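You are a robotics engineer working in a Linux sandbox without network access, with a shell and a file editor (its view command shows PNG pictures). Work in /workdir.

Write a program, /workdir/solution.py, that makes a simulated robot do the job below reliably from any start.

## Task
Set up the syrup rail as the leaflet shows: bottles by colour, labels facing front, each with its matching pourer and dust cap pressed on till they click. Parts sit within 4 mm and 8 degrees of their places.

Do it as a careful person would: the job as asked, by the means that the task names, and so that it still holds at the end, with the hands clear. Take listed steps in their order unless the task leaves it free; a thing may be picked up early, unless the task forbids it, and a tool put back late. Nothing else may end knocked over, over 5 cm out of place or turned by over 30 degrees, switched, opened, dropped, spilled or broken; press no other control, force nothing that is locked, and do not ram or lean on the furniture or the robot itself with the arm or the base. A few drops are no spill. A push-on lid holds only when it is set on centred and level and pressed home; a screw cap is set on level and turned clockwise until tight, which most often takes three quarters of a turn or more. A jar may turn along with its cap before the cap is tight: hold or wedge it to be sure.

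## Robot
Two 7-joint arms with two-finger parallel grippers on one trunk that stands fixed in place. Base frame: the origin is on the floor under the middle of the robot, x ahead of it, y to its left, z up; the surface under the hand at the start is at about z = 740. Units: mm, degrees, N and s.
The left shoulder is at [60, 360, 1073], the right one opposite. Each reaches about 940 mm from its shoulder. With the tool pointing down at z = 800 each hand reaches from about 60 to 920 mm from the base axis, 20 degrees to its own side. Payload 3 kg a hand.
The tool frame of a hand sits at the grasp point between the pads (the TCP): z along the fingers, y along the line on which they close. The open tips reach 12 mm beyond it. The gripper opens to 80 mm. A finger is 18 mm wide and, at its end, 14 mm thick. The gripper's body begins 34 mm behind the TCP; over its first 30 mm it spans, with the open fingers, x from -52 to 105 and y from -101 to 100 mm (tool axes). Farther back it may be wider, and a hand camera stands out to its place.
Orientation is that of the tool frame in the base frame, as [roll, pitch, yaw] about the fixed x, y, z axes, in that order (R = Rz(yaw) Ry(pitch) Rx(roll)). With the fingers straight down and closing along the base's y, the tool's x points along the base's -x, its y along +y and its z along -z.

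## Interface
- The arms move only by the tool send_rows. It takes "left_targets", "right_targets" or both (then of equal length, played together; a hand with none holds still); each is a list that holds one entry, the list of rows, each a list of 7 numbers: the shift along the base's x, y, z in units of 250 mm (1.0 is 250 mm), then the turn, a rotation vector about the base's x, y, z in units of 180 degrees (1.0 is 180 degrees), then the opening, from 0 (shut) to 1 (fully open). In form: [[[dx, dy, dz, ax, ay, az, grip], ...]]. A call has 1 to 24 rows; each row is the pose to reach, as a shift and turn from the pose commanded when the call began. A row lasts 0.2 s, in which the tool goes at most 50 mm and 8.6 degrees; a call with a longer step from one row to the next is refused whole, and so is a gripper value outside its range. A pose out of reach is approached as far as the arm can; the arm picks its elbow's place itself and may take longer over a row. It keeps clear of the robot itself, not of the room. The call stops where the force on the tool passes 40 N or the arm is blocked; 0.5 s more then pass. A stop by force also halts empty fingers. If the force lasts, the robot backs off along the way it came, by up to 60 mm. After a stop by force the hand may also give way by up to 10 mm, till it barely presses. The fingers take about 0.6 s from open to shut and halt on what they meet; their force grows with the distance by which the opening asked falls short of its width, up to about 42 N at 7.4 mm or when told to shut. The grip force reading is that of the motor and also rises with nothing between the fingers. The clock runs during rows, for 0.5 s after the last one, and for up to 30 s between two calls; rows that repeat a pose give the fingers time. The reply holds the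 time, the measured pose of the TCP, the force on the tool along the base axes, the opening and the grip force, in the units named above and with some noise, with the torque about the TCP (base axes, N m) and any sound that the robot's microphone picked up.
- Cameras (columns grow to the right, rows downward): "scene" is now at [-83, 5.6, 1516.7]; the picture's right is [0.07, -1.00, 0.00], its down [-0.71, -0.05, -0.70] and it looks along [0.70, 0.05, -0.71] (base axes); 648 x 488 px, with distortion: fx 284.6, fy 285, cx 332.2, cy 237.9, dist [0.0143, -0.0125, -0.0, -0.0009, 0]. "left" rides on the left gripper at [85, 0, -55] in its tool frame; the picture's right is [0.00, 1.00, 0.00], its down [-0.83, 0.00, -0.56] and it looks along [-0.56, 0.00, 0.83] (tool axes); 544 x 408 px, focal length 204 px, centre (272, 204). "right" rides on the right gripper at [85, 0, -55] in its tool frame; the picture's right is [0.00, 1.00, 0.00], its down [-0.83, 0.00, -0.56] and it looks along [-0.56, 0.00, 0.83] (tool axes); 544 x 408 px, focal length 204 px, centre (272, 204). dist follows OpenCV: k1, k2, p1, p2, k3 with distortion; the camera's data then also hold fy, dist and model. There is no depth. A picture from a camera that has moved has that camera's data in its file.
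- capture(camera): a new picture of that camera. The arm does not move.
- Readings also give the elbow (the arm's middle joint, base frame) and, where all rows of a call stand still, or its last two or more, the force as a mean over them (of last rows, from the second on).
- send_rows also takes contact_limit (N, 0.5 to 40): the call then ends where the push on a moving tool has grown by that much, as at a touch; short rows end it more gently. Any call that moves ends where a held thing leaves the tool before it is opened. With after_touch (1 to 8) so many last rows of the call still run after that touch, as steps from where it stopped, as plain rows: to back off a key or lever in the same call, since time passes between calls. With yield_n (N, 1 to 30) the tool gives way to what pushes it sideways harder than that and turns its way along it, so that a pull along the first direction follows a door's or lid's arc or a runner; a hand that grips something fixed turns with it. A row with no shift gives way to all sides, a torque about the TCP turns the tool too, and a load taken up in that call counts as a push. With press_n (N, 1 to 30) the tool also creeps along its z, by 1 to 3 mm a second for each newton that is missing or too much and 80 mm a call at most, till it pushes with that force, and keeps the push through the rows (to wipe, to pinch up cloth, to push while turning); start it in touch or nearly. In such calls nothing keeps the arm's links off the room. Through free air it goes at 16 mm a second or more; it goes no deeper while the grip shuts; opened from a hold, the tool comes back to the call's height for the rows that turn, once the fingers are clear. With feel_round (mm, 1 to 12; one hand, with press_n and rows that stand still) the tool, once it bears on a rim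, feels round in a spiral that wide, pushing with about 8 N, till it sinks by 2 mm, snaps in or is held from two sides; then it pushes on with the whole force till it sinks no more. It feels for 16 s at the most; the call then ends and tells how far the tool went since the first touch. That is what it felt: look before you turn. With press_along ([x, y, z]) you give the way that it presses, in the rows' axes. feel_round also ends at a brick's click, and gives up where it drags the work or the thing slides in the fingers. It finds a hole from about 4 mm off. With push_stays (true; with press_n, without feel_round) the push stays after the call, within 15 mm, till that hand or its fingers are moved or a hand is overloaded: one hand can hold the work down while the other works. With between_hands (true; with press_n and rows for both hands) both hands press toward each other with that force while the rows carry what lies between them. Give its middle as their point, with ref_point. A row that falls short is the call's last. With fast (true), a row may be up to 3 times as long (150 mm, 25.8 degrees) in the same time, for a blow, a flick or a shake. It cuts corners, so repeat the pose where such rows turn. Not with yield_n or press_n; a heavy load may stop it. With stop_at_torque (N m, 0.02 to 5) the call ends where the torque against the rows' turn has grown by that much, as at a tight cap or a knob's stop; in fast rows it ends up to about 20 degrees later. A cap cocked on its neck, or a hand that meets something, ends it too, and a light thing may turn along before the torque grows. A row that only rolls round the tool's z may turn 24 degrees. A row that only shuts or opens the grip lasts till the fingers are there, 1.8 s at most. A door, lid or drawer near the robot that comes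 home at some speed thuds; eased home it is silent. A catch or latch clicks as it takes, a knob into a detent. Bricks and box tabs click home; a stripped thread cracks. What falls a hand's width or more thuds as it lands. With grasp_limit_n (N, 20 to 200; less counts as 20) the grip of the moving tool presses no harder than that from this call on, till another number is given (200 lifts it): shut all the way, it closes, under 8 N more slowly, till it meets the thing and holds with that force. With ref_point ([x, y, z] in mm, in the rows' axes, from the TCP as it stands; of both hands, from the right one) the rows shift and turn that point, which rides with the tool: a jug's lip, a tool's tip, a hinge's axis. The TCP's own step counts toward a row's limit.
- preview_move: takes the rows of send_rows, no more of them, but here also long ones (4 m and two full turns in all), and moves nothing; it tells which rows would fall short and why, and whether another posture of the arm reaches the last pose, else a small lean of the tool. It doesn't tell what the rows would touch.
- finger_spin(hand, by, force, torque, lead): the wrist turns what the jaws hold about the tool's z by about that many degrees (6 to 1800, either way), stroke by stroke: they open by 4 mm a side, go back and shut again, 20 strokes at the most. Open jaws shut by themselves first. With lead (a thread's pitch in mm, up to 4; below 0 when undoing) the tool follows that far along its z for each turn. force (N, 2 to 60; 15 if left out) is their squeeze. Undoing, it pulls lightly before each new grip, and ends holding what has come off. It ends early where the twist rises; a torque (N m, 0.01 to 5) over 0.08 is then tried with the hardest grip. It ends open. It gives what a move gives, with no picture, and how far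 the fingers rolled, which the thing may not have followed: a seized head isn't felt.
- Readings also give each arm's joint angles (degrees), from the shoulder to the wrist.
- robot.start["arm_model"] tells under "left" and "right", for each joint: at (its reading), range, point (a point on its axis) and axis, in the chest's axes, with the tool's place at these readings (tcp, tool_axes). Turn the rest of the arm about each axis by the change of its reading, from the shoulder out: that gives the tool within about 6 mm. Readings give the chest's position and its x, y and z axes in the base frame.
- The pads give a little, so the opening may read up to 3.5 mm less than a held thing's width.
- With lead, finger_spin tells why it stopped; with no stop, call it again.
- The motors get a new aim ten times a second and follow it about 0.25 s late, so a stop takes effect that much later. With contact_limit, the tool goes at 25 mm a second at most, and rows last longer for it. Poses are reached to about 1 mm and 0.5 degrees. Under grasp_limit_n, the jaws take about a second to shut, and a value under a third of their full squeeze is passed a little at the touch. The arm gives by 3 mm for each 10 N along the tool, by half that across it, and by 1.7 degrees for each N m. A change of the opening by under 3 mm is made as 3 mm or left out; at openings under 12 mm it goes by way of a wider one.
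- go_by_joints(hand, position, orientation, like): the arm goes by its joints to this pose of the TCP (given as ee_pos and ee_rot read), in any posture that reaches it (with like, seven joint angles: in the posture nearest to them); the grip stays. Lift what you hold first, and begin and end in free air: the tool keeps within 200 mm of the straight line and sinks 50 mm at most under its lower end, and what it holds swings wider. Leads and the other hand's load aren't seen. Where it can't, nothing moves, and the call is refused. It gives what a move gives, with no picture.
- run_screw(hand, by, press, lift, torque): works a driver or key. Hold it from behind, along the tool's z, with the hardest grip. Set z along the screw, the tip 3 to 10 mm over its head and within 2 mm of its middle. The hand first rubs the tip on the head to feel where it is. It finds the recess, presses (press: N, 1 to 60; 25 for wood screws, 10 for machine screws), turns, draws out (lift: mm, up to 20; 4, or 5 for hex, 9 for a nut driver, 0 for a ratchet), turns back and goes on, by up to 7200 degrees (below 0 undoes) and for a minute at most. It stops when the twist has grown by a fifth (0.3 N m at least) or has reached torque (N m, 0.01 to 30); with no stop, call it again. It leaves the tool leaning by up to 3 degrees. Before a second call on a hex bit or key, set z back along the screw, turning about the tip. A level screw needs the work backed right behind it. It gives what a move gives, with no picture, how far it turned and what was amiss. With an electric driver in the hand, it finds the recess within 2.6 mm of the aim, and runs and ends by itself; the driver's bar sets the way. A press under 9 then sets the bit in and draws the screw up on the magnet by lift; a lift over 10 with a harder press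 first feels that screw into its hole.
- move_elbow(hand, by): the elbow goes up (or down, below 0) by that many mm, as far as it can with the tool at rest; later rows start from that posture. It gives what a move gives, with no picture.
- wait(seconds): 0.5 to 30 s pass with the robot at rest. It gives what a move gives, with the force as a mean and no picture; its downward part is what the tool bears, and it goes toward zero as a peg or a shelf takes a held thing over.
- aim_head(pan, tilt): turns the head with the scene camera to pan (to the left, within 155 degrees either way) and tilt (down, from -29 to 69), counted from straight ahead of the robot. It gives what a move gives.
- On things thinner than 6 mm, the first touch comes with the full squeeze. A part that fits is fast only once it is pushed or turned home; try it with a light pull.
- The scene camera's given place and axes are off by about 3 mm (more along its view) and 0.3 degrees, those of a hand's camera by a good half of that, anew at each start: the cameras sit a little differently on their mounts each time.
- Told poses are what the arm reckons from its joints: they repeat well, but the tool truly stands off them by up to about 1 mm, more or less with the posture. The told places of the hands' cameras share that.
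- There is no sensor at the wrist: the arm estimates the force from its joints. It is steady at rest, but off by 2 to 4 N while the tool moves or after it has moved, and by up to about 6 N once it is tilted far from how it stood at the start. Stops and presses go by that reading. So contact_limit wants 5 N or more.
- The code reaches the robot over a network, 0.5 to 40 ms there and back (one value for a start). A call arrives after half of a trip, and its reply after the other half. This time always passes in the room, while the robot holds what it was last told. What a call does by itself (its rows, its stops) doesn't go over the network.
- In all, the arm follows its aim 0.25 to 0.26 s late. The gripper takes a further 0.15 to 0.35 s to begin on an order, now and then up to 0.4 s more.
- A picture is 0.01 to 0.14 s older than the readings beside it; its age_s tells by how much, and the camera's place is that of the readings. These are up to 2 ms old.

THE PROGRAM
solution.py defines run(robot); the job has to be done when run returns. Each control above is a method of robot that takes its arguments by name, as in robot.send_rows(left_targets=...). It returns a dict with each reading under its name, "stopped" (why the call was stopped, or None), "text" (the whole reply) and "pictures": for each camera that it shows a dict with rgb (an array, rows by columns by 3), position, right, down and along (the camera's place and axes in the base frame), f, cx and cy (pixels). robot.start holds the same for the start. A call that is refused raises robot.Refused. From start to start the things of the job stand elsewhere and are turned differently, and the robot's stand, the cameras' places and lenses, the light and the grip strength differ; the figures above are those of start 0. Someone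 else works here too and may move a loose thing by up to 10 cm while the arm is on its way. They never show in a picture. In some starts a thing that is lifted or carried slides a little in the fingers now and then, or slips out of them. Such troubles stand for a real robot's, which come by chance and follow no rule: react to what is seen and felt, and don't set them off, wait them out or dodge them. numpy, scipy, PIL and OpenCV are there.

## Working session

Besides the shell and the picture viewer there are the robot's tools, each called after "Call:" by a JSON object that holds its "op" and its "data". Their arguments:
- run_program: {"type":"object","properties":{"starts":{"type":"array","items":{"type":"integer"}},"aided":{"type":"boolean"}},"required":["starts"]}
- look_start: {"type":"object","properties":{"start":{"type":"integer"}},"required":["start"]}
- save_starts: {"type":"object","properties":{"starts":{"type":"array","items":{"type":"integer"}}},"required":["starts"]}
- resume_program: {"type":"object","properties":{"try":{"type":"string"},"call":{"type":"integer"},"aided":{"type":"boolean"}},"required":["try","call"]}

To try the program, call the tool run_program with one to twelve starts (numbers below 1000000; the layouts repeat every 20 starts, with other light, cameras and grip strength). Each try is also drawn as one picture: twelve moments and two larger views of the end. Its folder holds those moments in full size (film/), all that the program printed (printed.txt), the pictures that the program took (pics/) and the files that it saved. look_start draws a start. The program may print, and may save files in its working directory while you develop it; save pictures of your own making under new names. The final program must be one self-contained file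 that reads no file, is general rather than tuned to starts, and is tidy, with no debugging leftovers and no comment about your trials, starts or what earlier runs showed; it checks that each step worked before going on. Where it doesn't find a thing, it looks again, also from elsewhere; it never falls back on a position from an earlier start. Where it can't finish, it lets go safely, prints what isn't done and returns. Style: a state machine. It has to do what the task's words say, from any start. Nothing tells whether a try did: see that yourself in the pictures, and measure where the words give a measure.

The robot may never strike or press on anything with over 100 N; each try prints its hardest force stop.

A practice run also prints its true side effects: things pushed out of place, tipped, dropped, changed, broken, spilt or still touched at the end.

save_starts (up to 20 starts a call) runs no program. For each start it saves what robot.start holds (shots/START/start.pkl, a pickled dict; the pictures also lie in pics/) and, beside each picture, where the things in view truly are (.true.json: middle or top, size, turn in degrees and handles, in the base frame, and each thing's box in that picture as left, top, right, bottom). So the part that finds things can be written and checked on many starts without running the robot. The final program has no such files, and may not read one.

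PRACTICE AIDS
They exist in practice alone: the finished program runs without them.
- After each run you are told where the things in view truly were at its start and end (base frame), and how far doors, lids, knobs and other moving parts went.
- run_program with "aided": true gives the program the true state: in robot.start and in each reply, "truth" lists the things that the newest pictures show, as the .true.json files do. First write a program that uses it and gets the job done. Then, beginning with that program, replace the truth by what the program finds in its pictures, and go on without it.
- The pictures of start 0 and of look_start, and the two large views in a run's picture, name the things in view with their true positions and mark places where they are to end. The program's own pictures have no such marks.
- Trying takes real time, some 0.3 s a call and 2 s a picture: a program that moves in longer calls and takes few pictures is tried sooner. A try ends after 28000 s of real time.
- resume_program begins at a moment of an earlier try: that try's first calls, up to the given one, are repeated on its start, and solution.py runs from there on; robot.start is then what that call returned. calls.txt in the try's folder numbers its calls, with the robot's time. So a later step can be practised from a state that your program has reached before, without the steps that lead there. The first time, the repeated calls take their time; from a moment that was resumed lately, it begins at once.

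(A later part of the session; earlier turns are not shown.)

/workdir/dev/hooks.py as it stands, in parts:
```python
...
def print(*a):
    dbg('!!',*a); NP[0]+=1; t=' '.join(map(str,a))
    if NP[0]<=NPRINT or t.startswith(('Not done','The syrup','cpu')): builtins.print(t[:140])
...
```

```bash
cd /workdir; cp solution.py dev/solution_v2.py; ls runs/026_start210 runs/026_start210/film; ls runs/026_start210/pics | head -12; cat > dev/measure.py <<'E'
import numpy as np
D={210:((708,101,-89),[(707,240,-89),(708,170,-90),(709,101,-90),(710,29,-87),(711,-39,-89)]),
211:((621,109,-93),[(631,247,-94),(627,178,-95),(621,107,-94),(618,37,-94),(614,-32,-94)]),
212:((716,108,-101),[(744,244,-102),(731,175,-101),(717,107,-103),(704,39,-102),(689,-32,-102)]),
213:((612,82,171),[(749,60,171),(681,71,170),(611,82,171),(543,92,170),(473,103,171)]),
214:((709,25,-98),[(731,162,-98),(721,96,-98),(710,26,-98),(700,-43,-98),(690,-113,-98)]),
215:((703,141,96),[(720,0,96),(711,70,96),(704,140,96),(697,209,96),(689,279,96)]),
216:((745,167,2),[(606,161,2),(676,164,4),(746,166,2),(816,169,4),(886,173,3)]),
217:((715,209,27),[(591,146,27),(655,177,27),(717,209,28),(778,243,27),(841,272,27)]),
218:((678,61,-164),[(814,100,-164),(748,80,-165),(680,62,-165),(611,42,-165),(545,25,-165)]),
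219:((690,50,-95),[(703,190,-95),(697,118,-95),(692,50,-96),(686,-18,-96),(679,-90,-95)])}
for s,((x,y,a),B) in D.items():
    u=np.array([np.cos(np.radians(a)),np.sin(np.radians(a))]); B=np.array(B,float)
    e=np.linalg.norm(B[:,:2]-([x,y]+np.outer([-140,-70,0,70,140],u)),axis=1)
    print(s,'mm',e.round(1),'deg',abs(B[:,2]-a).max())
E
python3 dev/measure.py
```

```text
runs/026_start210:
calls.txt
film
film.png
pics
printed.txt
solution.py

runs/026_start210/film:
00_0s.png
01_21s.png
02_55s.png
03_91s.png
04_119s.png
05_152s.png
06_194s.png
07_258s.png
08_322s.png
09_447s.png
10_553s.png
11_656s.png
000_left.json
000_left.png
000_right.json
000_right.png
000_scene.json
000_scene.png
006_left.json
006_left.png
011_right.json
011_right.png
014_scene.json
014_scene.png
210 mm [1.7 1.6 1.  2.2 0.6] deg 2.0
211 mm [3.2 2.5 2.  2.2 1.2] deg 2.0
212 mm [1.9 2.4 1.4 1.4 2.6] deg 2.0
213 mm [1.3 0.1 1.  1.  1.2] deg 1.0
214 mm [3.  2.8 1.4 1.5 0.8] deg 0.0
215 mm [3.  1.5 1.4 2.1 1.4] deg 0.0
216 mm [1.4 1.1 1.4 1.1 1.6] deg 2.0
217 mm [0.9 2.4 2.  2.3 1.4] deg 1.0
218 mm [1.5 2.7 2.2 0.4 3. ] deg 1.0
219 mm [1.  2.  2.  2.7 1.3] deg 1.0
```

View /workdir/runs/026_start210/film.png

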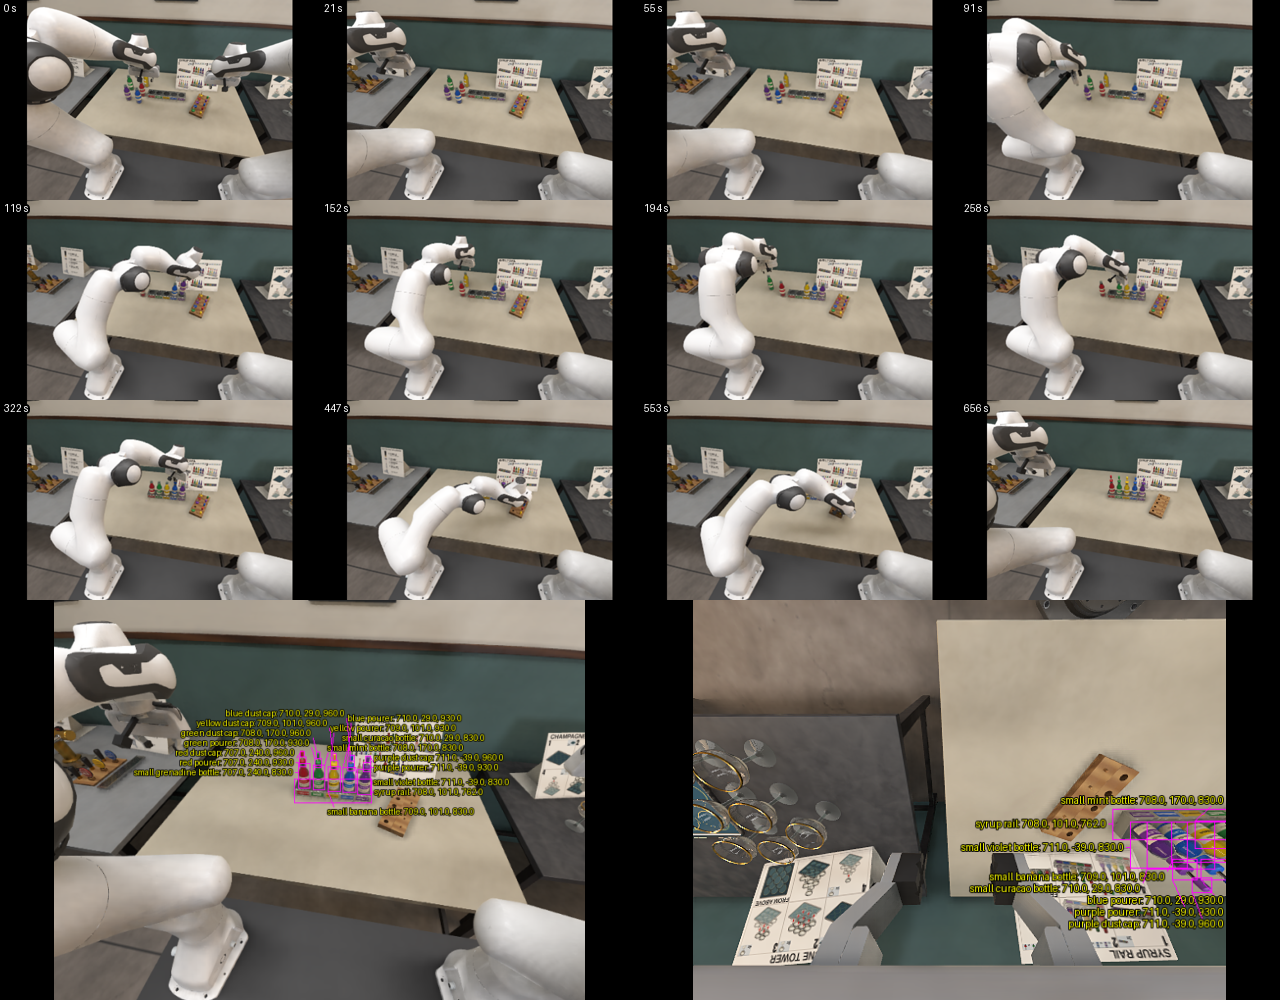

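Call:
{"op": "run_program", "data": {"starts": [220,221,222,223,224,225,226,227,228,229]}}

```text
start 220: the program ran to its end; ended at 601 s after 410 calls; force stops 0; side effects: none; picture: runs/027_start220/film.png
truly, at the start (base frame, mm): syrup rail middle [718.0, 33.0, 762.0], turned 170.0 degrees; small grenadine bottle middle [637.0, 174.0, 824.0], turned -67.0 degrees; small mint bottle middle [718.0, 339.0, 824.0], turned -114.0 degrees; small banana bottle middle [830.0, 210.0, 824.0], turned -88.0 degrees; small curacao bottle middle [494.0, 249.0, 824.0], turned -111.0 degrees; small violet bottle middle [594.0, 336.0, 824.0], turned -19.0 degrees; red pourer middle [627.0, -134.0, 780.0], turned -73.0 degrees; red dust cap middle [546.0, -224.0, 777.0], turned -73.0 degrees; green pourer middle [478.0, -180.0, 780.0], turned -73.0 degrees; green dust cap middle [695.0, -178.0, 777.0], turned -73.0 degrees; yellow pourer middle [677.0, -119.0, 780.0], turned -73.0 degrees; yellow dust cap middle [496.0, -240.0, 777.0], turned -73.0 degrees; blue pourer middle [528.0, -165.0, 780.0], turned -73.0 degrees; blue dust cap middle [596.0, -209.0, 777.0], turned -73.0 degrees; purple pourer middle [577.0, -150.0, 780.0], turned -73.0 degrees; purple dust cap middle [645.0, -194.0, 777.0], turned -73.0 degrees
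truly, at the end (base frame, mm): syrup rail middle [718.0, 33.0, 762.0], turned 170.0 degrees; small grenadine bottle middle [854.0, 8.0, 830.0], turned 170.0 degrees; small mint bottle middle [786.0, 21.0, 830.0], turned 170.0 degrees; small banana bottle middle [719.0, 33.0, 830.0], turned 169.0 degrees; small curacao bottle middle [649.0, 44.0, 830.0], turned 170.0 degrees; small violet bottle middle [580.0, 57.0, 830.0], turned 169.0 degrees; red pourer middle [854.0, 8.0, 930.0], turned -84.0 degrees; red dust cap middle [854.0, 8.0, 960.0], turned 40.0 degrees; green pourer middle [786.0, 21.0, 930.0], turned -113.0 degrees; green dust cap middle [786.0, 21.0, 960.0], turned 113.0 degrees; yellow pourer middle [719.0, 33.0, 930.0], turned -53.0 degrees; yellow dust cap middle [719.0, 33.0, 960.0], turned -53.0 degrees; blue pourer middle [649.0, 44.0, 930.0], turned -83.0 degrees; blue dust cap middle [649.0, 44.0, 960.0], turned -53.0 degrees; purple pourer middle [580.0, 57.0, 930.0], turned -54.0 degrees; purple dust cap middle [580.0, 57.0, 960.0], turned -53.0 degrees
The syrup rail is set up.

start 221: the program ran to its end; ended at 723 s after 475 calls; force stops 0; side effects: none; picture: runs/027_start221/film.png
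truly, at the start (base frame, mm): syrup rail middle [766.0, 12.0, 762.0], turned -159.0 degrees; small grenadine bottle middle [697.0, 159.0, 824.0], turned -84.0 degrees; small mint bottle middle [851.0, 327.0, 824.0], turned -130.0 degrees; small banana bottle middle [770.0, 290.0, 824.0], turned -176.0 degrees; small curacao bottle middle [515.0, 132.0, 824.0], turned -127.0 degrees; small violet bottle middle [618.0, 293.0, 824.0], turned -36.0 degrees; red pourer middle [805.0, -239.0, 780.0], turned -113.0 degrees; red dust cap middle [685.0, -255.0, 777.0], turned -113.0 degrees; green pourer middle [661.0, -178.0, 780.0], turned -113.0 degrees; green dust cap middle [828.0, -316.0, 777.0], turned -113.0 degrees; yellow pourer middle [853.0, -259.0, 780.0], turned -113.0 degrees; yellow dust cap middle [637.0, -235.0, 777.0], turned -113.0 degrees; blue pourer middle [709.0, -198.0, 780.0], turned -113.0 degrees; blue dust cap middle [733.0, -276.0, 777.0], turned -113.0 degrees; purple pourer middle [757.0, -218.0, 780.0], turned -113.0 degrees; purple dust cap middle [781.0, -296.0, 777.0], turned -113.0 degrees
truly, at the end (base frame, mm): syrup rail middle [766.0, 12.0, 762.0], turned -159.0 degrees; small grenadine bottle middle [897.0, 61.0, 830.0], turned -158.0 degrees; small mint bottle middle [832.0, 37.0, 830.0], turned -159.0 degrees; small banana bottle middle [767.0, 12.0, 830.0], turned -158.0 degrees; small curacao bottle middle [702.0, -12.0, 830.0], turned -160.0 degrees; small violet bottle middle [637.0, -38.0, 830.0], turned -159.0 degrees; red pourer middle [897.0, 61.0, 930.0], turned 177.0 degrees; red dust cap middle [897.0, 61.0, 960.0], turned 133.0 degrees; green pourer middle [832.0, 37.0, 930.0], turned -137.0 degrees; green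 dust cap middle [832.0, 37.0, 960.0], turned -32.0 degrees; yellow pourer middle [767.0, 12.0, 930.0], turned -92.0 degrees; yellow dust cap middle [767.0, 12.0, 960.0], turned 59.0 degrees; blue pourer middle [702.0, -12.0, 930.0], turned -93.0 degrees; blue dust cap middle [702.0, -12.0, 960.0], turned -78.0 degrees; purple pourer middle [637.0, -38.0, 930.0], turned -93.0 degrees; purple dust cap middle [637.0, -38.0, 960.0], turned -78.0 degrees
The syrup rail is set up.

start 222: the program ran to its end; ended at 571 s after 382 calls; force stops 0; side effects: none; picture: runs/027_start222/film.png
truly, at the start (base frame, mm): syrup rail middle [632.0, 98.0, 762.0], turned -63.0 degrees; small grenadine bottle middle [647.0, 341.0, 824.0], turned 41.0 degrees; small mint bottle middle [727.0, 483.0, 824.0], turned -128.0 degrees; small banana bottle middle [847.0, 213.0, 824.0], turned -106.0 degrees; small curacao bottle middle [490.0, 326.0, 824.0], turned -3.0 degrees; small violet bottle middle [550.0, 422.0, 824.0], turned 121.0 degrees; red pourer middle [664.0, -183.0, 780.0], turned -81.0 degrees; red dust cap middle [570.0, -260.0, 777.0], turned -81.0 degrees; green pourer middle [510.0, -206.0, 780.0], turned -81.0 degrees; green dust cap middle [725.0, -237.0, 777.0], turned -81.0 degrees; yellow pourer middle [715.0, -175.0, 780.0], turned -81.0 degrees; yellow dust cap middle [519.0, -268.0, 777.0], turned -81.0 degrees; blue pourer middle [561.0, -199.0, 780.0], turned -81.0 degrees; blue dust cap middle [622.0, -252.0, 777.0], turned -81.0 degrees; purple pourer middle [613.0, -191.0, 780.0], turned -81.0 degrees; purple dust cap middle [673.0, -244.0, 777.0], turned -81.0 degrees
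truly, at the end (base frame, mm): syrup rail middle [632.0, 98.0, 762.0], turned -63.0 degrees; small grenadine bottle middle [569.0, 223.0, 830.0], turned -63.0 degrees; small mint bottle middle [602.0, 160.0, 830.0], turned -64.0 degrees; small banana bottle middle [633.0, 97.0, 830.0], turned -62.0 degrees; small curacao bottle middle [666.0, 37.0, 830.0], turned -65.0 degrees; small violet bottle middle [697.0, -26.0, 830.0], turned -62.0 degrees; red pourer middle [569.0, 223.0, 930.0], turned -24.0 degrees; red dust cap middle [569.0, 223.0, 960.0], turned -54.0 degrees; green pourer middle [602.0, 160.0, 930.0], turned -25.0 degrees; green dust cap middle [602.0, 160.0, 960.0], turned -56.0 degrees; yellow pourer middle [633.0, 97.0, 930.0], turned -24.0 degrees; yellow dust cap middle [633.0, 97.0, 960.0], turned -54.0 degrees; blue pourer middle [666.0, 37.0, 930.0], turned -86.0 degrees; blue dust cap middle [666.0, 37.0, 960.0], turned -73.0 degrees; purple pourer middle [697.0, -26.0, 930.0], turned -84.0 degrees; purple dust cap middle [697.0, -26.0, 960.0], turned -70.0 degrees
The syrup rail is set up.

start 223: the program ran to its end; ended at 736 s after 482 calls; force stops 0; side effects: none; picture: runs/027_start223/film.png
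truly, at the start (base frame, mm): syrup rail middle [726.0, 141.0, 762.0], turned 94.0 degrees; small grenadine bottle middle [569.0, 266.0, 824.0], turned -36.0 degrees; small mint bottle middle [617.0, 389.0, 824.0], turned -141.0 degrees; small banana bottle middle [732.0, 388.0, 824.0], turned -56.0 degrees; small curacao bottle middle [444.0, 279.0, 824.0], turned -129.0 degrees; small violet bottle middle [526.0, 492.0, 824.0], turned -64.0 degrees; red pourer middle [697.0, -135.0, 780.0], turned -83.0 degrees; red dust cap middle [601.0, -209.0, 777.0], turned -83.0 degrees; green pourer middle [542.0, -154.0, 780.0], turned -83.0 degrees; green dust cap middle [756.0, -190.0, 777.0], turned -83.0 degrees; yellow pourer middle [749.0, -129.0, 780.0], turned -83.0 degrees; yellow dust cap middle [549.0, -215.0, 777.0], turned -83.0 degrees; blue pourer middle [594.0, -148.0, 780.0], turned -83.0 degrees; blue dust cap middle [653.0, -203.0, 777.0], turned -83.0 degrees; purple pourer middle [645.0, -141.0, 780.0], turned -83.0 degrees; purple dust cap middle [704.0, -197.0, 777.0], turned -83.0 degrees
truly, at the end (base frame, mm): syrup rail middle [726.0, 141.0, 762.0], turned 94.0 degrees; small grenadine bottle middle [738.0, 0.0, 830.0], turned 96.0 degrees; small mint bottle middle [734.0, 70.0, 830.0], turned 94.0 degrees; small banana bottle middle [728.0, 142.0, 830.0], turned 94.0 degrees; small curacao bottle middle [723.0, 209.0, 830.0], turned 94.0 degrees; small violet bottle middle [717.0, 279.0, 830.0], turned 94.0 degrees; red pourer middle [738.0, 0.0, 930.0], turned -65.0 degrees; red dust cap middle [738.0, 0.0, 960.0], turned -66.0 degrees; green pourer middle [734.0, 70.0, 930.0], turned -94.0 degrees; green dust cap middle [734.0,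 70.0, 960.0], turned 127.0 degrees; yellow pourer middle [728.0, 142.0, 930.0], turned 161.0 degrees; yellow dust cap middle [728.0, 142.0, 960.0], turned -44.0 degrees; blue pourer middle [723.0, 209.0, 930.0], turned -94.0 degrees; blue dust cap middle [723.0, 209.0, 960.0], turned 126.0 degrees; purple pourer middle [717.0, 279.0, 930.0], turned -79.0 degrees; purple dust cap middle [717.0, 279.0, 960.0], turned 161.0 degrees
grasp, yellow bottle: the left arm was stopped: stopped in row 6 (left hand): the held thing left the tool; the commanded pose is now the measured one
The syrup rail is set up.

start 224: the program ran to its end; ended at 525 s after 366 calls; force stops 0; side effects: none; picture: runs/027_start224/film.png
truly, at the start (base frame, mm): syrup rail middle [611.0, 194.0, 762.0], turned -6.0 degrees; small grenadine bottle middle [678.0, 315.0, 824.0], turned -141.0 degrees; small mint bottle middle [710.0, 500.0, 824.0], turned -137.0 degrees; small banana bottle middle [803.0, 381.0, 824.0], turned -50.0 degrees; small curacao bottle middle [485.0, 418.0, 824.0], turned -116.0 degrees; small violet bottle middle [518.0, 506.0, 824.0], turned -73.0 degrees; red pourer middle [627.0, 4.0, 780.0], turned -76.0 degrees; red dust cap middle [541.0, -81.0, 777.0], turned -76.0 degrees; green pourer middle [476.0, -34.0, 780.0], turned -76.0 degrees; green dust cap middle [693.0, -43.0, 777.0], turned -76.0 degrees; yellow pourer middle [677.0, 17.0, 780.0], turned -76.0 degrees; yellow dust cap middle [491.0, -94.0, 777.0], turned -76.0 degrees; blue pourer middle [526.0, -21.0, 780.0], turned -76.0 degrees; blue dust cap middle [592.0, -69.0, 777.0], turned -76.0 degrees; purple pourer middle [577.0, -8.0, 780.0], turned -76.0 degrees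; purple dust cap middle [642.0, -56.0, 777.0], turned -76.0 degrees
truly, at the end (base frame, mm): syrup rail middle [611.0, 194.0, 762.0], turned -6.0 degrees; small grenadine bottle middle [472.0, 210.0, 830.0], turned -4.0 degrees; small mint bottle middle [543.0, 201.0, 830.0], turned -5.0 degrees; small banana bottle middle [612.0, 195.0, 830.0], turned -6.0 degrees; small curacao bottle middle [682.0, 188.0, 830.0], turned -6.0 degrees; small violet bottle middle [752.0, 182.0, 830.0], turned -6.0 degrees; red pourer middle [472.0, 210.0, 930.0], turned -66.0 degrees; red dust cap middle [472.0, 210.0, 960.0], turned -50.0 degrees; green pourer middle [543.0, 201.0, 930.0], turned -51.0 degrees; green dust cap middle [543.0, 201.0, 960.0], turned -67.0 degrees; yellow pourer middle [612.0, 195.0, 930.0], turned -66.0 degrees; yellow dust cap middle [612.0, 195.0, 960.0], turned -65.0 degrees; blue pourer middle [682.0, 188.0, 930.0], turned -81.0 degrees; blue dust cap middle [682.0, 188.0, 960.0], turned -66.0 degrees; purple pourer middle [752.0, 182.0, 930.0], turned -81.0 degrees; purple dust cap middle [752.0, 182.0, 960.0], turned -67.0 degrees
The syrup rail is set up.

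start 225: the program ran to its end; ended at 570 s after 378 calls; force stops 0; side effects: none; picture: runs/027_start225/film.png
truly, at the start (base frame, mm): syrup rail middle [661.0, -1.0, 762.0], turned 25.0 degrees; small grenadine bottle middle [702.0, 241.0, 824.0], turned -78.0 degrees; small mint bottle middle [728.0, 392.0, 824.0], turned -90.0 degrees; small banana bottle middle [910.0, 227.0, 824.0], turned -112.0 degrees; small curacao bottle middle [544.0, 260.0, 824.0], turned -80.0 degrees; small violet bottle middle [631.0, 391.0, 824.0], turned -67.0 degrees; red pourer middle [725.0, -211.0, 780.0], turned -78.0 degrees; red dust cap middle [636.0, -293.0, 777.0], turned -78.0 degrees; green pourer middle [572.0, -244.0, 780.0], turned -78.0 degrees; green dust cap middle [788.0, -261.0, 777.0], turned -78.0 degrees; yellow pourer middle [775.0, -200.0, 780.0], turned -78.0 degrees; yellow dust cap middle [585.0, -304.0, 777.0], turned -78.0 degrees; blue pourer middle [623.0, -233.0, 780.0], turned -78.0 degrees; blue dust cap middle [687.0, -282.0, 777.0], turned -78.0 degrees; purple pourer middle [674.0, -222.0, 780.0], turned -78.0 degrees; purple dust cap middle [738.0, -272.0, 777.0], turned -78.0 degrees
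truly, at the end (base frame, mm): syrup rail middle [661.0, -1.0, 762.0], turned 25.0 degrees; small grenadine bottle middle [536.0, -60.0, 830.0], turned 26.0 degrees; small mint bottle middle [599.0, -30.0, 830.0], turned 24.0 degrees; small banana bottle middle [663.0, -1.0, 830.0], turned 24.0 degrees; small curacao bottle middle [725.0, 29.0, 830.0], turned 25.0 degrees; small violet bottle middle [789.0, 57.0, 830.0], turned 22.0 degrees; red pourer middle [536.0, -60.0, 930.0], turned -68.0 degrees; red dust cap middle [536.0, -60.0, 960.0], turned -51.0 degrees; green pourer middle [599.0, -30.0, 930.0], turned -68.0 degrees; green dust cap middle [599.0, -30.0, 960.0], turned -69.0 degrees; yellow pourer middle [663.0, -1.0, 930.0], turned -68.0 degrees; yellow dust cap middle [663.0, -1.0, 960.0], turned -52.0 degrees; blue pourer middle [725.0, 29.0, 930.0], turned -68.0 degrees; blue dust cap middle [725.0, 29.0, 960.0], turned -52.0 degrees; purple pourer middle [789.0, 57.0, 930.0], turned 83.0 degrees; purple dust cap middle [789.0, 57.0, 960.0], turned 128.0 degrees
The syrup rail is set up.

start 226: the program ran to its end; ended at 585 s after 386 calls; force stops 0; side effects: none; picture: runs/027_start226/film.png
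truly, at the start (base frame, mm): syrup rail middle [653.0, 164.0, 762.0], turned 154.0 degrees; small grenadine bottle middle [653.0, 352.0, 824.0], turned 174.0 degrees; small mint bottle middle [718.0, 447.0, 824.0], turned -140.0 degrees; small banana bottle middle [735.0, 345.0, 824.0], turned -69.0 degrees; small curacao bottle middle [494.0, 369.0, 824.0], turned -103.0 degrees; small violet bottle middle [595.0, 483.0, 824.0], turned -18.0 degrees; red pourer middle [620.0, -190.0, 780.0], turned -119.0 degrees; red dust cap middle [499.0, -193.0, 777.0], turned -119.0 degrees; green pourer middle [484.0, -114.0, 780.0], turned -119.0 degrees; green dust cap middle [636.0, -269.0, 777.0], turned -119.0 degrees; yellow pourer middle [666.0, -215.0, 780.0], turned -119.0 degrees; yellow dust cap middle [454.0, -168.0, 777.0], turned -119.0 degrees; blue pourer middle [530.0, -139.0, 780.0], turned -119.0 degrees; blue dust cap middle [545.0, -219.0, 777.0], turned -119.0 degrees; purple pourer middle [575.0, -164.0, 780.0], turned -119.0 degrees; purple dust cap middle [590.0, -244.0, 777.0], turned -119.0 degrees
truly, at the end (base frame, mm): syrup rail middle [653.0, 164.0, 762.0], turned 154.0 degrees; small grenadine bottle middle [779.0, 101.0, 830.0], turned 152.0 degrees; small mint bottle middle [716.0, 131.0, 830.0], turned 153.0 degrees; small banana bottle middle [654.0, 165.0, 830.0], turned 152.0 degrees; small curacao bottle middle [590.0, 196.0, 830.0], turned 153.0 degrees; small violet bottle middle [527.0, 226.0, 830.0], turned 153.0 degrees; red pourer middle [779.0, 101.0, 930.0], turned -101.0 degrees; red dust cap middle [779.0, 101.0, 960.0], turned -96.0 degrees; green pourer middle [716.0, 131.0, 930.0], turned -100.0 degrees; green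 dust cap middle [716.0, 131.0, 960.0], turned 80.0 degrees; yellow pourer middle [654.0, 165.0, 930.0], turned 50.0 degrees; yellow dust cap middle [654.0, 165.0, 960.0], turned -72.0 degrees; blue pourer middle [590.0, 196.0, 930.0], turned -100.0 degrees; blue dust cap middle [590.0, 196.0, 960.0], turned -82.0 degrees; purple pourer middle [527.0, 226.0, 930.0], turned -115.0 degrees; purple dust cap middle [527.0, 226.0, 960.0], turned -85.0 degrees
The syrup rail is set up.

start 227: the program ran to its end; ended at 592 s after 392 calls; force stops 0; side effects: none; picture: runs/027_start227/film.png
truly, at the start (base frame, mm): syrup rail middle [676.0, 33.0, 762.0], turned -91.0 degrees; small grenadine bottle middle [696.0, 291.0, 824.0], turned -63.0 degrees; small mint bottle middle [763.0, 381.0, 824.0], turned -142.0 degrees; small banana bottle middle [892.0, 165.0, 824.0], turned -52.0 degrees; small curacao bottle middle [536.0, 257.0, 824.0], turned -109.0 degrees; small violet bottle middle [525.0, 361.0, 824.0], turned -43.0 degrees; red pourer middle [768.0, -242.0, 780.0], turned -87.0 degrees; red dust cap middle [668.0, -310.0, 777.0], turned -87.0 degrees; green pourer middle [612.0, -251.0, 780.0], turned -87.0 degrees; green dust cap middle [824.0, -301.0, 777.0], turned -87.0 degrees; yellow pourer middle [820.0, -239.0, 780.0], turned -87.0 degrees; yellow dust cap middle [616.0, -313.0, 777.0], turned -87.0 degrees; blue pourer middle [664.0, -248.0, 780.0], turned -87.0 degrees; blue dust cap middle [720.0, -307.0, 777.0], turned -87.0 degrees; purple pourer middle [716.0, -245.0, 780.0], turned -87.0 degrees; purple dust cap middle [772.0, -304.0, 777.0], turned -87.0 degrees
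truly, at the end (base frame, mm): syrup rail middle [676.0, 33.0, 762.0], turned -91.0 degrees; small grenadine bottle middle [679.0, 172.0, 830.0], turned -91.0 degrees; small mint bottle middle [678.0, 101.0, 830.0], turned -90.0 degrees; small banana bottle middle [677.0, 33.0, 830.0], turned -90.0 degrees; small curacao bottle middle [676.0, -38.0, 830.0], turned -91.0 degrees; small violet bottle middle [673.0, -107.0, 830.0], turned -91.0 degrees; red pourer middle [679.0, 172.0, 930.0], turned 48.0 degrees; red dust cap middle [679.0, 172.0, 960.0], turned 124.0 degrees; green pourer middle [678.0, 101.0, 930.0], turned -57.0 degrees; green dust cap middle [678.0, 101.0, 960.0], turned -57.0 degrees; yellow pourer middle [677.0, 33.0, 930.0], turned -72.0 degrees; yellow dust cap middle [677.0, 33.0, 960.0], turned -59.0 degrees; blue pourer middle [676.0, -38.0, 930.0], turned -72.0 degrees; blue dust cap middle [676.0, -38.0, 960.0], turned -56.0 degrees; purple pourer middle [673.0, -107.0, 930.0], turned -57.0 degrees; purple dust cap middle [673.0, -107.0, 960.0], turned -56.0 degrees
The syrup rail is set up.

start 228: the program ran to its end; ended at 598 s after 392 calls; force stops 0; side effects: none; picture: runs/027_start228/film.png
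truly, at the start (base frame, mm): syrup rail middle [757.0, 42.0, 762.0], turned -83.0 degrees; small grenadine bottle middle [570.0, 181.0, 824.0], turned -62.0 degrees; small mint bottle middle [755.0, 404.0, 824.0], turned -130.0 degrees; small banana bottle middle [848.0, 306.0, 824.0], turned -55.0 degrees; small curacao bottle middle [612.0, 285.0, 824.0], turned 109.0 degrees; small violet bottle middle [669.0, 432.0, 824.0], turned -79.0 degrees; red pourer middle [700.0, -233.0, 780.0], turned -104.0 degrees; red dust cap middle [584.0, -268.0, 777.0], turned -104.0 degrees; green pourer middle [549.0, -195.0, 780.0], turned -104.0 degrees; green dust cap middle [735.0, -306.0, 777.0], turned -104.0 degrees; yellow pourer middle [750.0, -246.0, 780.0], turned -104.0 degrees; yellow dust cap middle [534.0, -255.0, 777.0], turned -104.0 degrees; blue pourer middle [599.0, -208.0, 780.0], turned -104.0 degrees; blue dust cap middle [634.0, -281.0, 777.0], turned -104.0 degrees; purple pourer middle [650.0, -220.0, 780.0], turned -104.0 degrees; purple dust cap middle [685.0, -293.0, 777.0], turned -104.0 degrees
truly, at the end (base frame, mm): syrup rail middle [757.0, 42.0, 762.0], turned -83.0 degrees; small grenadine bottle middle [741.0, 180.0, 830.0], turned -84.0 degrees; small mint bottle middle [749.0, 112.0, 830.0], turned -84.0 degrees; small banana bottle middle [757.0, 42.0, 830.0], turned -84.0 degrees; small curacao bottle middle [767.0, -27.0, 830.0], turned -82.0 degrees; small violet bottle middle [775.0, -97.0, 830.0], turned -84.0 degrees; red pourer middle [741.0, 180.0, 930.0], turned -172.0 degrees; red dust cap middle [741.0, 180.0, 960.0], turned 64.0 degrees; green pourer middle [749.0, 112.0, 930.0], turned -97.0 degrees; green dust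 cap middle [749.0, 112.0, 960.0], turned 129.0 degrees; yellow pourer middle [757.0, 42.0, 930.0], turned 68.0 degrees; yellow dust cap middle [757.0, 42.0, 960.0], turned 72.0 degrees; blue pourer middle [767.0, -27.0, 930.0], turned -97.0 degrees; blue dust cap middle [767.0, -27.0, 960.0], turned -95.0 degrees; purple pourer middle [775.0, -97.0, 930.0], turned -83.0 degrees; purple dust cap middle [775.0, -97.0, 960.0], turned -83.0 degrees
The syrup rail is set up.

start 229: the program ran to its end; ended at 527 s after 371 calls; force stops 0; side effects: none; picture: runs/027_start229/film.png
truly, at the start (base frame, mm): syrup rail middle [614.0, 185.0, 762.0], turned -9.0 degrees; small grenadine bottle middle [652.0, 349.0, 824.0], turned -76.0 degrees; small banana bottle middle [760.0, 323.0, 824.0], turned -73.0 degrees; small curacao bottle middle [490.0, 364.0, 824.0], turned -106.0 degrees; small violet bottle middle [574.0, 455.0, 824.0], turned -57.0 degrees; red pourer middle [612.0, 5.0, 780.0], turned -63.0 degrees; red dust cap middle [548.0, -98.0, 777.0], turned -63.0 degrees; green pourer middle [473.0, -67.0, 780.0], turned -63.0 degrees; green dust cap middle [686.0, -26.0, 777.0], turned -63.0 degrees; yellow pourer middle [658.0, 29.0, 780.0], turned -63.0 degrees; yellow dust cap middle [502.0, -122.0, 777.0], turned -63.0 degrees; blue pourer middle [519.0, -43.0, 780.0], turned -63.0 degrees; blue dust cap middle [594.0, -74.0, 777.0], turned -63.0 degrees; purple pourer middle [566.0, -19.0, 780.0], turned -63.0 degrees; purple dust cap middle [640.0, -50.0, 777.0], turned -63.0 degrees; drying block middle [579.0, -45.0, 758.0], turned -63.0 degrees
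truly, at the end (base frame, mm): syrup rail middle [614.0, 185.0, 762.0], turned -9.0 degrees; small grenadine bottle middle [476.0, 207.0, 830.0], turned -9.0 degrees; small mint bottle middle [546.0, 197.0, 830.0], turned -8.0 degrees; small banana bottle middle [615.0, 185.0, 830.0], turned -8.0 degrees; small curacao bottle middle [684.0, 174.0, 830.0], turned -7.0 degrees; small violet bottle middle [753.0, 165.0, 830.0], turned -8.0 degrees; red pourer middle [476.0, 207.0, 930.0], turned -56.0 degrees; red dust cap middle [476.0, 207.0, 960.0], turned -45.0 degrees; green pourer middle [546.0, 197.0, 930.0], turned -41.0 degrees; green dust cap middle [546.0, 197.0, 960.0], turned -50.0 degrees; yellow pourer middle [615.0, 185.0, 930.0], turned -70.0 degrees; yellow dust cap middle [615.0, 185.0, 960.0], turned -71.0 degrees; blue pourer middle [684.0, 174.0, 930.0], turned -70.0 degrees; blue dust cap middle [684.0, 174.0, 960.0], turned -69.0 degrees; purple pourer middle [753.0, 165.0, 930.0], turned -56.0 degrees; purple dust cap middle [753.0, 165.0, 960.0], turned -56.0 degrees
The syrup rail is set up.
```

```bash
cd /workdir; python3 - <<'E'
import numpy as np
D={220:((718,33,170),[(854,8,170),(786,21,170),(719,33,169),(649,44,170),(580,57,169)]),
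221:((766,12,-159),[(897,61,-158),(832,37,-159),(767,12,-158),(702,-12,-160),(637,-38,-159)]),
222:((632,98,-63),[(569,223,-63),(602,160,-64),(633,97,-62),(666,37,-65),(697,-26,-62)]),
223:((726,141,94),[(738,0,96),(734,70,94),(728,142,94),(723,209,94),(717,279,94)]),
224:((611,194,-6),[(472,210,-4),(543,201,-5),(612,195,-6),(682,188,-6),(752,182,-6)]),
225:((661,-1,25),[(536,-60,26),(599,-30,24),(663,-1,24),(725,29,25),(789,57,22)]),
226:((653,164,154),[(779,101,152),(716,131,153),(654,165,152),(590,196,153),(527,226,153)]),
227:((676,33,-91),[(679,172,-91),(678,101,-90),(677,33,-90),(676,-38,-91),(673,-107,-91)]),
228:((757,42,-83),[(741,180,-84),(749,112,-84),(757,42,-84),(767,-27,-82),(775,-97,-84)]),
229:((614,185,-9),[(476,207,-9),(546,197,-8),(615,185,-8),(684,174,-7),(753,165,-8)])}
for s,((x,y,a),B) in D.items():
    u=np.array([np.cos(np.radians(a)),np.sin(np.radians(a))]); B=np.array(B,float)
    e=np.linalg.norm(B[:,:2]-([x,y]+np.outer([-140,-70,0,70,140],u)),axis=1)
    print(s,'mm',e.round(1),'deg',abs(B[:,2]-a).max())
E
for d in runs/026_* runs/027_*; do cmp -s $d/solution.py solution.py || echo differs $d; done; cat runs/02[67]_*/printed.txt | cut -c1-110 | sort | uniq -c; head -5 runs/027_start223/calls.txt; ls runs/027_start223/pics | tail -4
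```

```text
220 mm [2.  0.9 1.  1.2 0.3] deg 1.0
221 mm [1.2 0.7 1.  1.7 1.7] deg 1.0
222 mm [0.6 1.8 1.4 2.6 1.6] deg 2.0
223 mm [2.6 3.3 2.2 2.6 1.8] deg 2.0
224 mm [1.4 1.6 1.4 1.9 3.2] deg 2.0
225 mm [1.9 1.6 2.  0.7 1.6] deg 3.0
226 mm [1.6 2.3 1.4 1.3 0.7] deg 2.0
227 mm [1.1 2.1 1.  1.6 0.6] deg 1.0
228 mm [1.4 0.7 0.  1.5 0.9] deg 1.0
229 mm [0.3 1.5 1.  0.9 2. ] deg 2.0
     20 The syrup rail is set up.
      1 grasp, green bottle: the left arm was stopped: stopped in row 5 (left hand): the held thing left the tool; the
      1 grasp, yellow bottle: the left arm was stopped: stopped in row 6 (left hand): the held thing left the tool; th
1 3.5 s send_rows
2 6.8 s send_rows
3 8.0 s send_rows
4 10.7 s send_rows
5 10.7 s capture
523_left.json
523_left.png
528_left.json
528_left.png
```

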